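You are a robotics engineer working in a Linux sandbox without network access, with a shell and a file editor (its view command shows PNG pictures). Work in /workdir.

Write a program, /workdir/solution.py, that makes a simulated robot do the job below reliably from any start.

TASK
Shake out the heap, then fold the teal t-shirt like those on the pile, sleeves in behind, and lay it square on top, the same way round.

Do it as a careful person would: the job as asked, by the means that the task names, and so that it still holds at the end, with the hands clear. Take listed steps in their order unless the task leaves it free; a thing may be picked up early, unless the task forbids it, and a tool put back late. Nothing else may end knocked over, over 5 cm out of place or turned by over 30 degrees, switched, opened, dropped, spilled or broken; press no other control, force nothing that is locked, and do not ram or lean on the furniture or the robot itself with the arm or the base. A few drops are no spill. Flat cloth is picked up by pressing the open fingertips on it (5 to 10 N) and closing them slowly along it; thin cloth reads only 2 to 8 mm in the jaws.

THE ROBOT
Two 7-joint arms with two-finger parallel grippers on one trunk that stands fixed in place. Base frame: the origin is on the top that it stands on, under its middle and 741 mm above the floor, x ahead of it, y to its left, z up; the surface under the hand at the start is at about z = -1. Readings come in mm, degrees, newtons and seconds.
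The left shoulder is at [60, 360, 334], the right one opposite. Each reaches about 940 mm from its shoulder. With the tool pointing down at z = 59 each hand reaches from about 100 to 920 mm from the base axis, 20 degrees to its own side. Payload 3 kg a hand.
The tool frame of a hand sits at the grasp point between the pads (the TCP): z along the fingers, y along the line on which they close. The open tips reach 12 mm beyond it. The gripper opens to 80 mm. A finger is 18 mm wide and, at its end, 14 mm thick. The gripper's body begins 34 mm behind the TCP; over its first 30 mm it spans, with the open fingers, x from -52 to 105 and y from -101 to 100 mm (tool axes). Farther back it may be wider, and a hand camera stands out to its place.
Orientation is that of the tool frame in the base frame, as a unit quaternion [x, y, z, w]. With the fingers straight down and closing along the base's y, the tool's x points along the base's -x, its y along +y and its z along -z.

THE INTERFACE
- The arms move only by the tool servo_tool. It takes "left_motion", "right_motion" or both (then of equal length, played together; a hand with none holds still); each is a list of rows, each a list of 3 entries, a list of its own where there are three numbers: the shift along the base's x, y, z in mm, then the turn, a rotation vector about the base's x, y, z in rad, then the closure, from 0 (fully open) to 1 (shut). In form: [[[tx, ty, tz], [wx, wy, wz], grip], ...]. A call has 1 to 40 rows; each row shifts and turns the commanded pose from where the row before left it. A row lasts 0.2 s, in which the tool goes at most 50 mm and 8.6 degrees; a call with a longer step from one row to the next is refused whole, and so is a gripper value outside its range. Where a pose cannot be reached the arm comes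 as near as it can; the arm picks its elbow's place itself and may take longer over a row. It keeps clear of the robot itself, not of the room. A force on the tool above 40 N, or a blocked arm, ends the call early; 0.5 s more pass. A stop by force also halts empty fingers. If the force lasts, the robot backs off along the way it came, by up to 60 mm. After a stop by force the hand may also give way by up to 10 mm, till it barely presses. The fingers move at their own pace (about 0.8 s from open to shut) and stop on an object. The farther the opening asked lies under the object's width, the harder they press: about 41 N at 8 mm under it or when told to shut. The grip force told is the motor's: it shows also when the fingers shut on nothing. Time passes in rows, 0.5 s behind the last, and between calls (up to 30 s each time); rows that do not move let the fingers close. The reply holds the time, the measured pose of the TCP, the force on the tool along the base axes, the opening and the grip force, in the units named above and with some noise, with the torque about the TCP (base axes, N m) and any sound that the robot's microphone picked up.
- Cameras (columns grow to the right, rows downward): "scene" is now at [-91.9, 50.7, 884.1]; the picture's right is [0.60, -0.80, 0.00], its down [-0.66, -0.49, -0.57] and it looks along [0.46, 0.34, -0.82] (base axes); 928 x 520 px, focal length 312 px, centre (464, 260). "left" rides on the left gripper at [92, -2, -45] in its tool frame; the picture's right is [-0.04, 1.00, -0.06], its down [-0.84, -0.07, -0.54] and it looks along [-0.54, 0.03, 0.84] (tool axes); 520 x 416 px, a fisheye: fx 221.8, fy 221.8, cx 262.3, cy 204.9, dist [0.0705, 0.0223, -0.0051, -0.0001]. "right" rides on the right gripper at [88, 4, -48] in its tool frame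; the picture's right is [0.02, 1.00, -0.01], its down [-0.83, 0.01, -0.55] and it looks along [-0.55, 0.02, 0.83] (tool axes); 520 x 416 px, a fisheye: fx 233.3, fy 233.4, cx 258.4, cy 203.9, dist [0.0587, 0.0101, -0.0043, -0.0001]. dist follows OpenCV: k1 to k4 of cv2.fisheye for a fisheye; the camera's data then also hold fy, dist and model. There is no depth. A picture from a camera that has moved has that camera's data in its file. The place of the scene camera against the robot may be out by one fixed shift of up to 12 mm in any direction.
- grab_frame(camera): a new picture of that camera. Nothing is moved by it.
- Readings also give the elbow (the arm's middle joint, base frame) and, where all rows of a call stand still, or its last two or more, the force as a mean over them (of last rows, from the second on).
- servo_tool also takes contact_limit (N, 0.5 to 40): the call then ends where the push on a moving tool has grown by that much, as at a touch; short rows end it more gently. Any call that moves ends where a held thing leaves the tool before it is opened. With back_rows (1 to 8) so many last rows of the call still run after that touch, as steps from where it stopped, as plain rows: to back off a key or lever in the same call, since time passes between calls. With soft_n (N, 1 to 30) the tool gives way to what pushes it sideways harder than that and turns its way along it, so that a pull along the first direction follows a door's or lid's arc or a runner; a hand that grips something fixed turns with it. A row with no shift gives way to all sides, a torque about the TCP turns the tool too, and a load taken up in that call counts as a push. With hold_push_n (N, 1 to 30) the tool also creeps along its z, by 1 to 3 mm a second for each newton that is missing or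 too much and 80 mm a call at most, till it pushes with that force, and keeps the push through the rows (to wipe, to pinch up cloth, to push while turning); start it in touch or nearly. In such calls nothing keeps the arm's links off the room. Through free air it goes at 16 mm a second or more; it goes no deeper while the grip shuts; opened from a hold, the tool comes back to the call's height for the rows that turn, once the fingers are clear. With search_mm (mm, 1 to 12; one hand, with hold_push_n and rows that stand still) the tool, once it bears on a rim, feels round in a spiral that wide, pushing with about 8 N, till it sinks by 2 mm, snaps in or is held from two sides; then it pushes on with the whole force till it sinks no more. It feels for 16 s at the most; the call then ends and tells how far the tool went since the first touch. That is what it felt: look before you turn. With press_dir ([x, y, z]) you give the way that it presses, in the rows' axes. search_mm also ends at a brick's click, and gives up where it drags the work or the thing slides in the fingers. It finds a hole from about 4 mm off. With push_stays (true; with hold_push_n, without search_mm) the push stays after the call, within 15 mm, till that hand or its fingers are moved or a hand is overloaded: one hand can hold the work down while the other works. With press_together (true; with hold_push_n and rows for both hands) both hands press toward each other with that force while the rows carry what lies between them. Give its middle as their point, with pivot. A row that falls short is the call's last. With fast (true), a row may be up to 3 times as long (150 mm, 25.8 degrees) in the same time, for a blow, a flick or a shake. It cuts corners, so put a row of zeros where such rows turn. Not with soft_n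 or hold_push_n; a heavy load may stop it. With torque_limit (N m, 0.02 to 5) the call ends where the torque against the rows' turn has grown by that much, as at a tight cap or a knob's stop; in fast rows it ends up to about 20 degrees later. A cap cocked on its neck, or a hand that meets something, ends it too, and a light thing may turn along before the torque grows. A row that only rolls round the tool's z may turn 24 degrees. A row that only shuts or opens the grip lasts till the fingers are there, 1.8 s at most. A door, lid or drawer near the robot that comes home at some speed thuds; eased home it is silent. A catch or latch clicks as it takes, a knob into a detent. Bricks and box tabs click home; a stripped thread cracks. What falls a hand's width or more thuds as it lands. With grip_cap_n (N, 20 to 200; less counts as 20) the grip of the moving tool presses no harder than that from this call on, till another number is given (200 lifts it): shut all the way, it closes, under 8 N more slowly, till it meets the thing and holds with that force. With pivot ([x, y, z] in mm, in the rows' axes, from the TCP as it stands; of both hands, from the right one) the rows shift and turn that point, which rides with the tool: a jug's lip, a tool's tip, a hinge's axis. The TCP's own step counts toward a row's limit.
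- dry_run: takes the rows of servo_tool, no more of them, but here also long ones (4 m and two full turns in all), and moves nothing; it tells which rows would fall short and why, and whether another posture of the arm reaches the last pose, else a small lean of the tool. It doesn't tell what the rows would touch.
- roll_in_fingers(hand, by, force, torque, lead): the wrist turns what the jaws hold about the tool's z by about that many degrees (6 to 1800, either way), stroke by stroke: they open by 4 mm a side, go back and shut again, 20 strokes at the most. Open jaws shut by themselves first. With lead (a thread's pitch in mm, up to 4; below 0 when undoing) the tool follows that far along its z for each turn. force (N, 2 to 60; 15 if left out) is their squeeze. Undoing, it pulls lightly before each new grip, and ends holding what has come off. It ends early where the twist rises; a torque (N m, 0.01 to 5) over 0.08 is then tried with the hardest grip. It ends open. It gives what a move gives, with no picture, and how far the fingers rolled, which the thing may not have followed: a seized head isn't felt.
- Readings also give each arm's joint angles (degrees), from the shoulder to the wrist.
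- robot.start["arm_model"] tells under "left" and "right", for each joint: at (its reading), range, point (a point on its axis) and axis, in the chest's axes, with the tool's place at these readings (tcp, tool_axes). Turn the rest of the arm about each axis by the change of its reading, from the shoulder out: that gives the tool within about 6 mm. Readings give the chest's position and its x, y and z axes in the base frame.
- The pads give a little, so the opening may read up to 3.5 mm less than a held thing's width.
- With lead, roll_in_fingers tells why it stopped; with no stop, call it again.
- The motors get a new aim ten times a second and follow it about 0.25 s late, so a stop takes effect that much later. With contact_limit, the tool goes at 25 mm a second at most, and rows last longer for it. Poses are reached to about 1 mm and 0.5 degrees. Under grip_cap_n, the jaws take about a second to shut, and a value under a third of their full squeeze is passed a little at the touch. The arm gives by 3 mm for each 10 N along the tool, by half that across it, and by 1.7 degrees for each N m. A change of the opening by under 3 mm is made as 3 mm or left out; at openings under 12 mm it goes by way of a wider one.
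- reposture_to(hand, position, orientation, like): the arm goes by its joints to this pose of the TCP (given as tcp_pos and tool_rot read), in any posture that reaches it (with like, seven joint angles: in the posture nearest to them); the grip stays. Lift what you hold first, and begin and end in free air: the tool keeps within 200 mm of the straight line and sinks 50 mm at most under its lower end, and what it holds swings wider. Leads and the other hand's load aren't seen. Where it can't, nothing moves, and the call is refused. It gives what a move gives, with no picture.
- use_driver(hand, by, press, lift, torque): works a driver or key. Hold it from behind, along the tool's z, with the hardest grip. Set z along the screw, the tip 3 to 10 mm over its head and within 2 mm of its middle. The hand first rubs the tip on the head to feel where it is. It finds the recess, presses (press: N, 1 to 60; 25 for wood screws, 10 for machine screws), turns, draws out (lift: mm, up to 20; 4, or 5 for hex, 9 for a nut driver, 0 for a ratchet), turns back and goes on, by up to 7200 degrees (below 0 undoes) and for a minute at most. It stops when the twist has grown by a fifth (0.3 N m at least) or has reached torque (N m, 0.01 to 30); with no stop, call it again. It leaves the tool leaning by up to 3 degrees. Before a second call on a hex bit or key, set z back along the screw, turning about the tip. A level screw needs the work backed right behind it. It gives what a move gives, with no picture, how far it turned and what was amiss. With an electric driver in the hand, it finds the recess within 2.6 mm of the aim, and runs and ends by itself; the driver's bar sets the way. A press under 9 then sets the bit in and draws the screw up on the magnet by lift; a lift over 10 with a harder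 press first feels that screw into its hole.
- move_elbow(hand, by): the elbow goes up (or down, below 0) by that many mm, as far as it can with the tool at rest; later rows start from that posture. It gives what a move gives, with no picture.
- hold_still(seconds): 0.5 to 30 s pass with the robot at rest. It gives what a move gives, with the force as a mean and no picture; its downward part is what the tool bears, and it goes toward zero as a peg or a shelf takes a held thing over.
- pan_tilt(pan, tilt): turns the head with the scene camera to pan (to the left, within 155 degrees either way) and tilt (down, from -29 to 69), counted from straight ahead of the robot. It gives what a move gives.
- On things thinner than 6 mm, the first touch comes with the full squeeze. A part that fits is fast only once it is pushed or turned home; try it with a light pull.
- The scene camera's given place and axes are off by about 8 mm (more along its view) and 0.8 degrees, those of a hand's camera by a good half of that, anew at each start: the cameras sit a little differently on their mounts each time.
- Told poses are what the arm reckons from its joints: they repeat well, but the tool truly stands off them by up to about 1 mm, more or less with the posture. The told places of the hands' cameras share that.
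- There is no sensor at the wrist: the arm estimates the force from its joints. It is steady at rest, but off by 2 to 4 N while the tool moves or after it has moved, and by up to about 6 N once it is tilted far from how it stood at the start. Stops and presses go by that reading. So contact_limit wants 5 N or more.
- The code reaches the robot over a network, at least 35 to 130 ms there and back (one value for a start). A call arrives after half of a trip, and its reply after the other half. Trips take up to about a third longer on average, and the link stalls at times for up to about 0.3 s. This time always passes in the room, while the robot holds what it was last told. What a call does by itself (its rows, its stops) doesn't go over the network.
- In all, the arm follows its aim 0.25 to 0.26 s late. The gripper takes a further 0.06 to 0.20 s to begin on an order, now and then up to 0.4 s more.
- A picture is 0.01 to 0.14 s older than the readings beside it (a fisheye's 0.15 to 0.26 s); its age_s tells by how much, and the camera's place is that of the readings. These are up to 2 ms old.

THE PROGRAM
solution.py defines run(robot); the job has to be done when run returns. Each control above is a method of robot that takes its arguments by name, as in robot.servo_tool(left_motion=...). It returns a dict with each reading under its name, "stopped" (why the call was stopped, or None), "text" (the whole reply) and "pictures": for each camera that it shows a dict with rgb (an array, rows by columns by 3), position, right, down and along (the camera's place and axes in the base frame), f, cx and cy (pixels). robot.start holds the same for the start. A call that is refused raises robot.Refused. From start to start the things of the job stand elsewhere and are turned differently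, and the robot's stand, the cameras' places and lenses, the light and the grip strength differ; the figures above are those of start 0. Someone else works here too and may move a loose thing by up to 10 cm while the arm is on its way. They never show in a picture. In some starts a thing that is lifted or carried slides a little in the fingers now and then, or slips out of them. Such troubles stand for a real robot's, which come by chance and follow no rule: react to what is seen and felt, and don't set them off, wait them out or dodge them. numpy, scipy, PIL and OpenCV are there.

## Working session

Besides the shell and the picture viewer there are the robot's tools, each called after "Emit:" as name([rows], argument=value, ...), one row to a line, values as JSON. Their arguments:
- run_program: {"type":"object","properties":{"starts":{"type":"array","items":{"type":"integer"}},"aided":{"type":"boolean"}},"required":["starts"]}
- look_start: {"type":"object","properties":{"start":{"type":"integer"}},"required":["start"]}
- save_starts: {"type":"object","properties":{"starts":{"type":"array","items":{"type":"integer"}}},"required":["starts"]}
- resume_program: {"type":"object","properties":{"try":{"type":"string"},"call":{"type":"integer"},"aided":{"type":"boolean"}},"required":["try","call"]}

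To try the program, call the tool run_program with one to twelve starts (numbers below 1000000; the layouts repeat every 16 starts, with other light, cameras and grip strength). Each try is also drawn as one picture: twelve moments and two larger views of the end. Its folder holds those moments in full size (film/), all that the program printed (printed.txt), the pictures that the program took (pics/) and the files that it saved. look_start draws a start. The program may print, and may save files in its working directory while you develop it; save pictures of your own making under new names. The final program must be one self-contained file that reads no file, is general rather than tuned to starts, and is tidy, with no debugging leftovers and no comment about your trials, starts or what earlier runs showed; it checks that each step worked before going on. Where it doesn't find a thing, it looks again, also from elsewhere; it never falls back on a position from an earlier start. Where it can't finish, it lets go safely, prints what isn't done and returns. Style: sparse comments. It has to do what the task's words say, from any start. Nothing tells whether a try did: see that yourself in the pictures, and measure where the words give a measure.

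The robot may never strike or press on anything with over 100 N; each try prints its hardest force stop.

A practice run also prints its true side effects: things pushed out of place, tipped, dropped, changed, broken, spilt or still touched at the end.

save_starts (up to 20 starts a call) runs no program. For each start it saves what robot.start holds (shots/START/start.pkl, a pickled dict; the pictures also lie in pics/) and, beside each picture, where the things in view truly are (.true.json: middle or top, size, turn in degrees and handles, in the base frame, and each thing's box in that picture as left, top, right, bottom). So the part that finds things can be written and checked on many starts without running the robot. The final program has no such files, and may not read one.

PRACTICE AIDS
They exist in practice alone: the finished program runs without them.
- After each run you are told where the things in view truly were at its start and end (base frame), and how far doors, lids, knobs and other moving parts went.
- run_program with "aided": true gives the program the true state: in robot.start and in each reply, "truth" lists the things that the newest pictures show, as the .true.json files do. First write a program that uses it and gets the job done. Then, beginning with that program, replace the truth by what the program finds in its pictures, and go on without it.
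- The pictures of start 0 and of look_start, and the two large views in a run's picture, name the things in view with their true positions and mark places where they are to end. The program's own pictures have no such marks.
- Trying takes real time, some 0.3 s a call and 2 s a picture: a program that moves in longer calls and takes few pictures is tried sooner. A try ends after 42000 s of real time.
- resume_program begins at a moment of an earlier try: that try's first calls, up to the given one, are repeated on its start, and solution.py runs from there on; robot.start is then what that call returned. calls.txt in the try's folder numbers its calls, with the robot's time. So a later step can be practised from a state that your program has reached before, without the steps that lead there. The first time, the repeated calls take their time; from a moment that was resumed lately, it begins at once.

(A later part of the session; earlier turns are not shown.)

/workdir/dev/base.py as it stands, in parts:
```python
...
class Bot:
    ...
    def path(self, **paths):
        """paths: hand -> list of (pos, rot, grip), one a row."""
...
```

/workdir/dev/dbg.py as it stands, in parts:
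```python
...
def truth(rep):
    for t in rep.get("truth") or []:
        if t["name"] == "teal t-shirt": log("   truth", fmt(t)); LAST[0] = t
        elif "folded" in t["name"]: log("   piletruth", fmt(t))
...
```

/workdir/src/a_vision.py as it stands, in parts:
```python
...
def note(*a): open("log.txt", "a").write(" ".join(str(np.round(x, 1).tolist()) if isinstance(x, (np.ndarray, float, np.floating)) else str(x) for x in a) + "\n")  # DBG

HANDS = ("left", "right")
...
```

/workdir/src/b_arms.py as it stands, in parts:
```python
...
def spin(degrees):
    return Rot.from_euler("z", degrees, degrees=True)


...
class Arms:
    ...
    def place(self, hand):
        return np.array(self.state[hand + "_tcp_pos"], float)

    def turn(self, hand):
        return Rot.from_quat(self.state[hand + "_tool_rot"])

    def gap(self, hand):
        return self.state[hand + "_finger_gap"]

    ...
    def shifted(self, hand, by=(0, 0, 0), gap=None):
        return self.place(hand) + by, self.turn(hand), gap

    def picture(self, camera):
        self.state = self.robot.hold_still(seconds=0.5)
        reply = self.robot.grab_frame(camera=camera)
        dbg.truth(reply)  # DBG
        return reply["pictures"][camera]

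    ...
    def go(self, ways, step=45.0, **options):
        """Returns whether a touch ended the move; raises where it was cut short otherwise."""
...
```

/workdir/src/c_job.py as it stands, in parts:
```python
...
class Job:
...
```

Emit:
resume_program(try="083_start161", call=64, aided=true)

```text
start 161: the program ran to its end; ended at 148 s after 14 calls; force stops 0; side effects: class tee is still touched; picture: runs/084_start161/film.png
truly, at the start (base frame, mm): teal t-shirt middle [388.0, 415.0, 27.0], its own corners (two of the hem, then the upper outer ends) [[314.0, 386.0, -4.0], [380.0, 416.0, -4.0], [465.0, 336.0, -4.0], [312.0, 471.0, -4.0]], the middle of its top edge [474.0, 419.0, 0.0], 21% lying open; hour marker middle [184.0, 540.0, 10.0], turned 96.0 degrees; centre cap middle [272.0, 620.0, 14.0], turned 96.0 degrees; hour hand middle [224.0, 600.0, 12.0], turned -174.0 degrees; quarter marker middle [180.0, 580.0, 10.0], turned 96.0 degrees; hour marker middle [143.0, 535.0, 10.0], turned 96.0 degrees; hour marker middle [176.0, 619.0, 10.0], turned 96.0 degrees; quarter marker middle [138.0, 575.0, 10.0], turned 96.0 degrees; dial nut middle [265.0, 680.0, 12.0], turned 96.0 degrees; clock parts board middle [249.0, 648.0, 3.0], turned -84.0 degrees; clock movement middle [336.0, 703.0, 26.0], turned -84.0 degrees; hour marker middle [134.0, 615.0, 10.0], turned 96.0 degrees; hour marker middle [171.0, 659.0, 10.0], turned 96.0 degrees; hour marker middle [129.0, 655.0, 10.0], turned 96.0 degrees; quarter marker middle [167.0, 699.0, 10.0], turned 96.0 degrees; rubber washer middle [259.0, 739.0, 11.0], turned 96.0 degrees
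truly, at the end (base frame, mm): teal t-shirt middle [324.0, 68.0, 55.0], its own corners (two of the hem, then the upper outer ends) [[301.0, 209.0, 270.0], [297.0, -99.0, 95.0], [348.0, -174.0, 8.0], [341.0, 262.0, 4.0]], the middle of its top edge [253.0, 44.0, -4.0], 33% lying open; yellow towel middle [448.0, -320.0, 19.0], its own corners [[346.0, -293.0, 17.0], [418.0, -387.0, -4.0], [544.0, -293.0, -4.0], [379.0, -261.0, -4.0]], 19% lying open
```

Emit:
resume_program(try="083_start163", call=74, aided=true)

```text
start 163: the program ran to its end; ended at 167 s after 14 calls; force stops 0; side effects: none; picture: runs/085_start163/film.png
truly, at the start (base frame, mm): teal t-shirt middle [516.0, 381.0, 27.0], its own corners (two of the hem, then the upper outer ends) [[438.0, 365.0, -3.0], [509.0, 383.0, -3.0], [579.0, 290.0, -4.0], [451.0, 449.0, -4.0]], the middle of its top edge [602.0, 370.0, 0.0], 21% lying open; hour marker middle [348.0, 582.0, 11.0], turned 92.0 degrees; quarter marker middle [347.0, 622.0, 11.0], turned 92.0 degrees; hour marker middle [306.0, 581.0, 11.0], turned 92.0 degrees; hour hand middle [392.0, 639.0, 12.0], turned -178.0 degrees; centre cap middle [442.0, 655.0, 14.0], turned 92.0 degrees; quarter marker middle [305.0, 621.0, 11.0], turned 92.0 degrees; hour marker middle [346.0, 662.0, 11.0], turned 92.0 degrees; hour marker middle [304.0, 661.0, 11.0], turned 92.0 degrees; clock parts board middle [421.0, 684.0, 4.0], turned -88.0 degrees; hour marker middle [345.0, 702.0, 11.0], turned 92.0 degrees; dial nut middle [440.0, 715.0, 13.0], turned 92.0 degrees; hour marker middle [303.0, 701.0, 11.0], turned 92.0 degrees; quarter marker middle [343.0, 742.0, 11.0], turned 92.0 degrees; clock movement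 middle [513.0, 732.0, 27.0], turned -88.0 degrees; quarter marker middle [301.0, 741.0, 11.0], turned 92.0 degrees
truly, at the end (base frame, mm): teal t-shirt middle [372.0, 38.0, 6.0], its own corners (two of the hem, then the upper outer ends) [[280.0, 126.0, 7.0], [279.0, -84.0, 24.0], [336.0, -160.0, 8.0], [368.0, 28.0, 20.0]], the middle of its top edge [263.0, 75.0, -3.0], 39% lying open; yellow towel middle [449.0, -322.0, 20.0], its own corners [[353.0, -278.0, 17.0], [408.0, -383.0, -4.0], [548.0, -312.0, -4.0], [392.0, -252.0, -4.0]], 19% lying open
```

```bash
cd /workdir; cat runs/084*/log.txt runs/085*/log.txt | cut -c1-220 | grep -v '^  \.'; cat > dev/raw.py <<'E'
import sys,glob,os,cv2,numpy as np
ims=[]; w=int(sys.argv[3]); cols=int(sys.argv[2])
for r in sys.argv[1].split(','):
  for f in sorted(glob.glob(f'/workdir/runs/{r}*/pics/*.png')):
    if len(sys.argv)>4 and not any(k in f for k in sys.argv[4].split(',')): continue
    if os.path.basename(f).startswith('000'): continue
    im=cv2.imread(f)
    im=im[100:420,264:664] if 'scene' in f else im[::-1,::-1]
    im=cv2.resize(im,(w,w*4//5),interpolation=cv2.INTER_AREA)
    im=(255*(im/255)**.7).astype('u1')
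    cv2.putText(im,r+' '+os.path.basename(f)[:-4],(3,14),0,.45,(255,255,255),1); ims.append(im)
while len(ims)%cols: ims.append(ims[0]*0)
cv2.imwrite('/tmp/a.png',np.vstack([np.hstack(ims[i:i+cols]) for i in range(0,len(ims),cols)]))
E
python3 dev/raw.py 084,085 4 390
```

```text
   truth corners (345,-181,0)(387,-173,0)(405,261,-4)(339,289,-4) top 105 own (280,204,95)(298,-99,98)(347,-180,7)(342,262,3) neck (254,44,-4) open 0.49
gap 36.3 [255.4, 188.2, 105.1] [-0.5, 0.2, 0.7]
   truth corners (345,-181,0)(387,-173,0)(405,261,-4)(339,289,-4) top 99 own (301,207,91)(298,-99,98)(347,-180,7)(342,262,3) neck (254,44,-4) open 0.49
gap 79.8 [255.4, 188.2, 105.0] [-0.5, 0.3, 0.9]
   truth corners (345,-181,0)(387,-173,0)(405,261,-4)(339,289,-4) top 140 own (301,207,131)(298,-99,97)(347,-180,7)(342,262,3) neck (254,44,-4) open 0.48
gap 79.8 [255.1, 188.5, 145.2] [0.1, 0.3, 0.8]
   truth corners (346,-176,0)(363,-176,5)(361,280,2)(329,278,6) top 277 own (301,209,270)(297,-99,95)(348,-174,8)(341,262,4) neck (253,44,-4) open 0.33
gap 79.8 [254.7, 187.8, 285.1] [-0.2, -2.4, -0.6]
   truth corners (253,125,-3)(341,-169,7)(456,-98,6)(475,134,27) top 126 own (279,124,7)(279,-84,23)(336,-160,8)(371,33,118) neck (263,75,-2) open 0.37
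gap 32.0 [392.6, 5.1, 118.3] [-2.0, -0.8, -2.5]
   truth corners (271,147,9)(341,-169,7)(456,-98,6)(477,146,4) top 32 own (280,126,7)(279,-84,24)(336,-160,8)(368,28,20) neck (263,75,-3) open 0.39
gap 80.0 [392.6, 5.1, 118.3] [-2.0, -0.9, -2.4]
   truth corners (271,147,9)(341,-169,7)(456,-98,6)(477,146,4) top 32 own (280,126,7)(279,-84,24)(336,-160,8)(368,28,20) neck (263,75,-3) open 0.39
gap 80.0 [392.7, 4.6, 157.8] [-1.2, -3.0, -2.1]
   truth corners (271,147,9)(341,-169,7)(456,-98,6)(477,146,4) top 32 own (280,126,7)(279,-84,24)(336,-160,8)(368,28,20) neck (263,75,-3) open 0.39
gap 80.0 [392.8, 4.5, 298.0] [-1.1, -2.5, -1.4]
```

View /tmp/a.png

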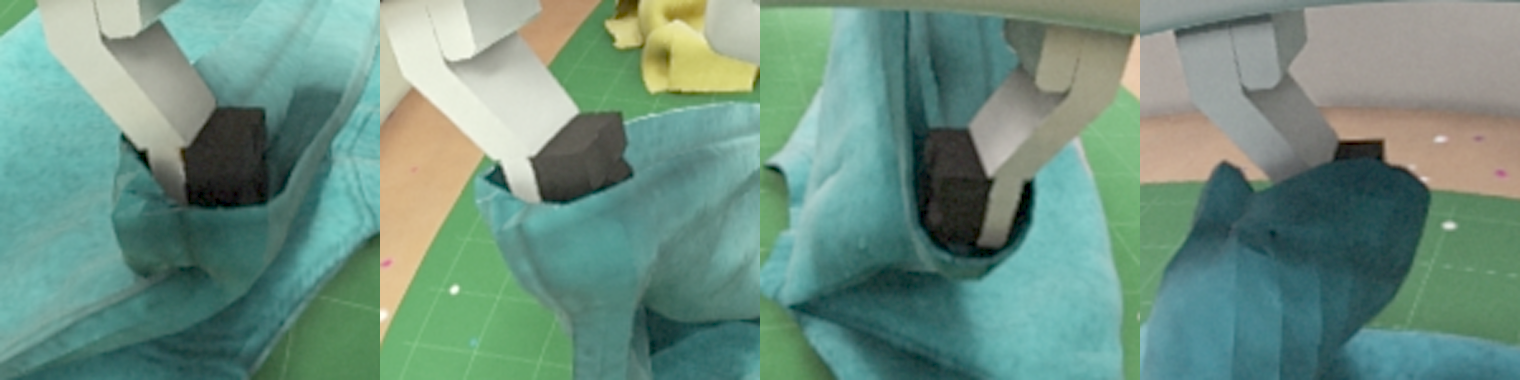

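```bash
cd /workdir && cat > /tmp/tail.py <<'E'

def run(robot):
    j = Job(robot); arms = j.arms
    def snap(tag):
        arms.state = robot.hold_still(seconds=0.5); note(tag); dbg.truth(arms.state)
    def shake(v, n=2):
        arms.go({h: [arms.shifted(h, np.array(v) * k) for k in (1, 1, 0, 0) * n] for h in HANDS}, step=149, fast=True)
    robot.grab_frame(camera="scene"); snap("start")
    arms.go({h: [arms.shifted(h, gap=80)] for h in HANDS}); snap("open")
    shake((40, 0, 0)); snap("shake x")
    shake((0, 0, -50)); snap("shake z")
    arms.go({h: [(arms.place(h), spin(s * a) * arms.turn(h), None) for a in (45, 0)] for h, s in zip(HANDS, (1, -1))}); snap("spin")
    arms.go({h: [arms.shifted(h, (0, s * a, 0)) for a in (25,)] for h, s in zip(HANDS, (1, -1))}); snap("part 25")
    arms.go({h: [arms.shifted(h, (0, s * a, 0)) for a in (25,)] for h, s in zip(HANDS, (1, -1))}); snap("part 50")
    robot.grab_frame(camera="left"); robot.grab_frame(camera="right")
E
cat src/a_vision.py src/b_arms.py src/c_job.py /tmp/tail.py > solution.py; python3 - <<'E'
import cv2,numpy as np
ims=[]
for f,(x,y) in (('084_start161/pics/087_left',(190,80)),('084_start161/pics/097_left',(150,80)),('084_start161/pics/098_right',(330,140)),('085_start163/pics/101_left',(220,80))):
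    im=cv2.imread(f'/workdir/runs/{f}.png')[::-1,::-1]
    im=im[max(y-75,0):y+75,x-75:x+75]; ims.append((255*(cv2.resize(im,(380,380),interpolation=cv2.INTER_CUBIC)/255)**.55).astype('u1'))
cv2.imwrite('/tmp/a.png',np.hstack(ims))
E
```

```text
(no output)
```

Emit:
resume_program(try="083_start161", call=64, aided=true)

```text
start 161: the program ran to its end; ended at 159 s after 16 calls; force stops 0; side effects: none; picture: runs/086_start161/film.png
truly, at the start (base frame, mm): teal t-shirt middle [388.0, 415.0, 27.0], its own corners (two of the hem, then the upper outer ends) [[314.0, 386.0, -4.0], [380.0, 416.0, -4.0], [465.0, 336.0, -4.0], [312.0, 471.0, -4.0]], the middle of its top edge [474.0, 419.0, 0.0], 21% lying open; hour marker middle [184.0, 540.0, 10.0], turned 96.0 degrees; centre cap middle [272.0, 620.0, 14.0], turned 96.0 degrees; hour hand middle [224.0, 600.0, 12.0], turned -174.0 degrees; quarter marker middle [180.0, 580.0, 10.0], turned 96.0 degrees; hour marker middle [143.0, 535.0, 10.0], turned 96.0 degrees; hour marker middle [176.0, 619.0, 10.0], turned 96.0 degrees; quarter marker middle [138.0, 575.0, 10.0], turned 96.0 degrees; dial nut middle [265.0, 680.0, 12.0], turned 96.0 degrees; clock parts board middle [249.0, 648.0, 3.0], turned -84.0 degrees; clock movement middle [336.0, 703.0, 26.0], turned -84.0 degrees; hour marker middle [134.0, 615.0, 10.0], turned 96.0 degrees; hour marker middle [171.0, 659.0, 10.0], turned 96.0 degrees; hour marker middle [129.0, 655.0, 10.0], turned 96.0 degrees; quarter marker middle [167.0, 699.0, 10.0], turned 96.0 degrees; rubber washer middle [259.0, 739.0, 11.0], turned 96.0 degrees
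truly, at the end (base frame, mm): teal t-shirt middle [354.0, 55.0, 2.0], its own corners (two of the hem, then the upper outer ends) [[355.0, 187.0, 18.0], [340.0, -100.0, 24.0], [347.0, -180.0, 7.0], [342.0, 263.0, 3.0]], the middle of its top edge [254.0, 44.0, -4.0], 49% lying open; yellow towel middle [448.0, -320.0, 19.0], its own corners [[346.0, -293.0, 17.0], [418.0, -387.0, -4.0], [544.0, -293.0, -4.0], [379.0, -261.0, -4.0]], 19% lying open; clock parts board middle [249.0, 648.0, 3.0], turned -84.0 degrees; folded teal t-shirt middle [-33.0, 568.0, 24.0]
```

```bash
cd /workdir; grep -v '^  \.' $(ls -d runs/* | tail -1)/log.txt | sed 's/corners.*top/top/'
```

```text
start
   truth top 105 own (280,204,95)(298,-99,98)(347,-180,7)(342,262,3) neck (254,44,-4) open 0.49
open
   truth top 99 own (301,207,91)(320,-100,98)(347,-180,7)(342,262,3) neck (254,44,-4) open 0.49
shake x
   truth top 98 own (298,209,85)(320,-99,98)(347,-180,7)(342,263,3) neck (254,44,-4) open 0.49
shake z
   truth top 29 own (355,187,18)(340,-100,24)(347,-180,7)(342,263,3) neck (254,44,-4) open 0.49
spin
   truth top 29 own (355,187,18)(340,-100,24)(347,-180,7)(342,263,3) neck (254,44,-4) open 0.49
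part 25
   truth top 29 own (355,187,18)(340,-100,24)(347,-180,7)(342,263,3) neck (254,44,-4) open 0.49
part 50
   truth top 29 own (355,187,18)(340,-100,24)(347,-180,7)(342,263,3) neck (254,44,-4) open 0.49
   piletruth top 35
```

View /tmp/a.png

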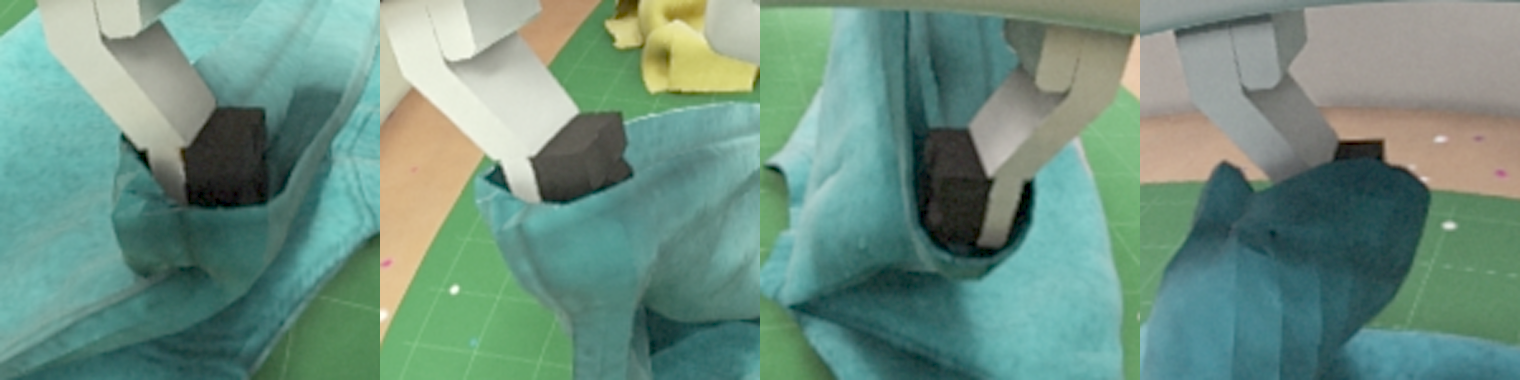

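```bash
cd /workdir && cat > /tmp/tail.py <<'E'

def run(robot):
    j = Job(robot); arms = j.arms
    def snap(tag):
        note(tag, arms.place("left"), arms.place("right")); dbg.truth(arms.state)
    robot.grab_frame(camera="left"); robot.grab_frame(camera="right"); snap("start"); note(arms.gap("left"), arms.gap("right"))
    arms.go({h: [arms.shifted(h, gap=36)] for h in HANDS}); snap("open")
    def go(*stops):
        arms.go({h: [arms.shifted(h, (-a, -s * i, z)) for a, i, z in stops] for h, s in zip(HANDS, (1, -1))}); snap(stops)
    go((20, 0, 0), (40, 0, 4), (40, 25, 12), (40, 25, 82))
    arms.picture("left"); robot.grab_frame(camera="right")
E
cat src/a_vision.py src/b_arms.py src/c_job.py /tmp/tail.py > solution.py
```

```text
(no output)
```

Emit:
resume_program(try="083_start161", call=62, aided=true)

```text
start 161: the program ran to its end; ended at 141 s after 7 calls; force stops 0; side effects: none; picture: runs/087_start161/film.png
truly, at the start (base frame, mm): teal t-shirt middle [388.0, 415.0, 27.0], its own corners (two of the hem, then the upper outer ends) [[314.0, 386.0, -4.0], [380.0, 416.0, -4.0], [465.0, 336.0, -4.0], [312.0, 471.0, -4.0]], the middle of its top edge [474.0, 419.0, 0.0], 21% lying open; hour marker middle [184.0, 540.0, 10.0], turned 96.0 degrees; centre cap middle [272.0, 620.0, 14.0], turned 96.0 degrees; hour hand middle [224.0, 600.0, 12.0], turned -174.0 degrees; quarter marker middle [180.0, 580.0, 10.0], turned 96.0 degrees; hour marker middle [143.0, 535.0, 10.0], turned 96.0 degrees; hour marker middle [176.0, 619.0, 10.0], turned 96.0 degrees; quarter marker middle [138.0, 575.0, 10.0], turned 96.0 degrees; dial nut middle [265.0, 680.0, 12.0], turned 96.0 degrees; clock parts board middle [249.0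, 648.0, 3.0], turned -84.0 degrees; clock movement middle [336.0, 703.0, 26.0], turned -84.0 degrees; hour marker middle [134.0, 615.0, 10.0], turned 96.0 degrees; hour marker middle [171.0, 659.0, 10.0], turned 96.0 degrees; hour marker middle [129.0, 655.0, 10.0], turned 96.0 degrees; quarter marker middle [167.0, 699.0, 10.0], turned 96.0 degrees; rubber washer middle [259.0, 739.0, 11.0], turned 96.0 degrees
truly, at the end (base frame, mm): teal t-shirt middle [363.0, 56.0, 1.0], its own corners (two of the hem, then the upper outer ends) [[272.0, 185.0, 28.0], [291.0, -93.0, 27.0], [347.0, -180.0, 7.0], [343.0, 262.0, 3.0]], the middle of its top edge [254.0, 44.0, -4.0], 54% lying open; yellow towel middle [448.0, -320.0, 19.0], its own corners [[346.0, -293.0, 17.0], [418.0, -387.0, -4.0], [544.0, -293.0, -4.0], [379.0, -261.0, -4.0]], 19% lying open
```

```bash
cd /workdir; grep -v '^  \.' $(ls -d runs/* | tail -1)/log.txt | sed 's/corners.*top/top/'; python3 dev/raw.py 087 4 390; echo; echo "hem gaps / cuff gaps in earlier runs:"; for d in runs/077* runs/082*; do echo -n "$(grep -m1 '\.fold_hem<run' $d/log.txt | grep -o ' g[0-9.]*' | tr -d '\n')$(grep '\.lay_over<' $d/log.txt | grep -o ' g[0-9.]*' | tr -d '\n');"; done
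```

```text
start [295.4, 190.0, 23.2] [307.3, -83.5, 23.9]
   truth top 28 own (305,203,17)(318,-97,24)(347,-180,7)(345,262,3) neck (255,43,-4) open 0.52
2.2 2.4
open [295.6, 190.1, 23.6] [307.1, -83.4, 23.5]
   truth top 27 own (321,205,16)(334,-97,23)(347,-180,7)(345,262,2) neck (255,43,-4) open 0.53
((20, 0, 0), (40, 0, 4), (40, 25, 12), (40, 25, 82)) [255.3, 165.1, 106.0] [266.4, -57.8, 105.0]
   truth top 38 own (272,185,28)(291,-93,27)(347,-180,7)(343,262,3) neck (254,44,-4) open 0.54
   truth top 38 own (272,185,28)(291,-93,27)(347,-180,7)(343,262,3) neck (254,44,-4) open 0.54

hem gaps / cuff gaps in earlier runs:
 g3.0 g3.0 g2.7 g1.5; g3.1 g3.6 g3.1 g2.9; g2.4 g2.4 g2.7 g1.6; g2.9 g2.9 g2.3 g1.7; g2.3 g2.3 g3.4 g2.3; g3.3 g3.0 g3.6 g2.3; g2.8 g2.4 g2.8 g2.0; g3.2 g2.2 g1.6 g2.2; g3.1 g3.1 g2.9 g2.3; g3.2 g3.2 g3.2 g2.5; g3.4 g2.1 g3.1 g1.8; g3.4 g3.1 g3.4 g2.7; g2.9 g3.2 g3.2 g2.9; g3.5 g2.3 g2.0 g2.0; g3.2 g3.5 g2.5 g2.2; g3.4 g3.4 g3.9 g2.5; g3.3 g3.0 g3.0 g2.2; g3.5 g3.1 g3.1 g2.4; g2.7 g2.3 g3.1 g2.3; g3.3 g2.8 g3.4 g2.2; g2.9 g4.0 g3.8 g2.1; g3.1 g3.1 g2.2 g1.8; g2.8 g3.5 g3.7 g2.2; g3.1 g3.0 g2.8 g1.6;
```

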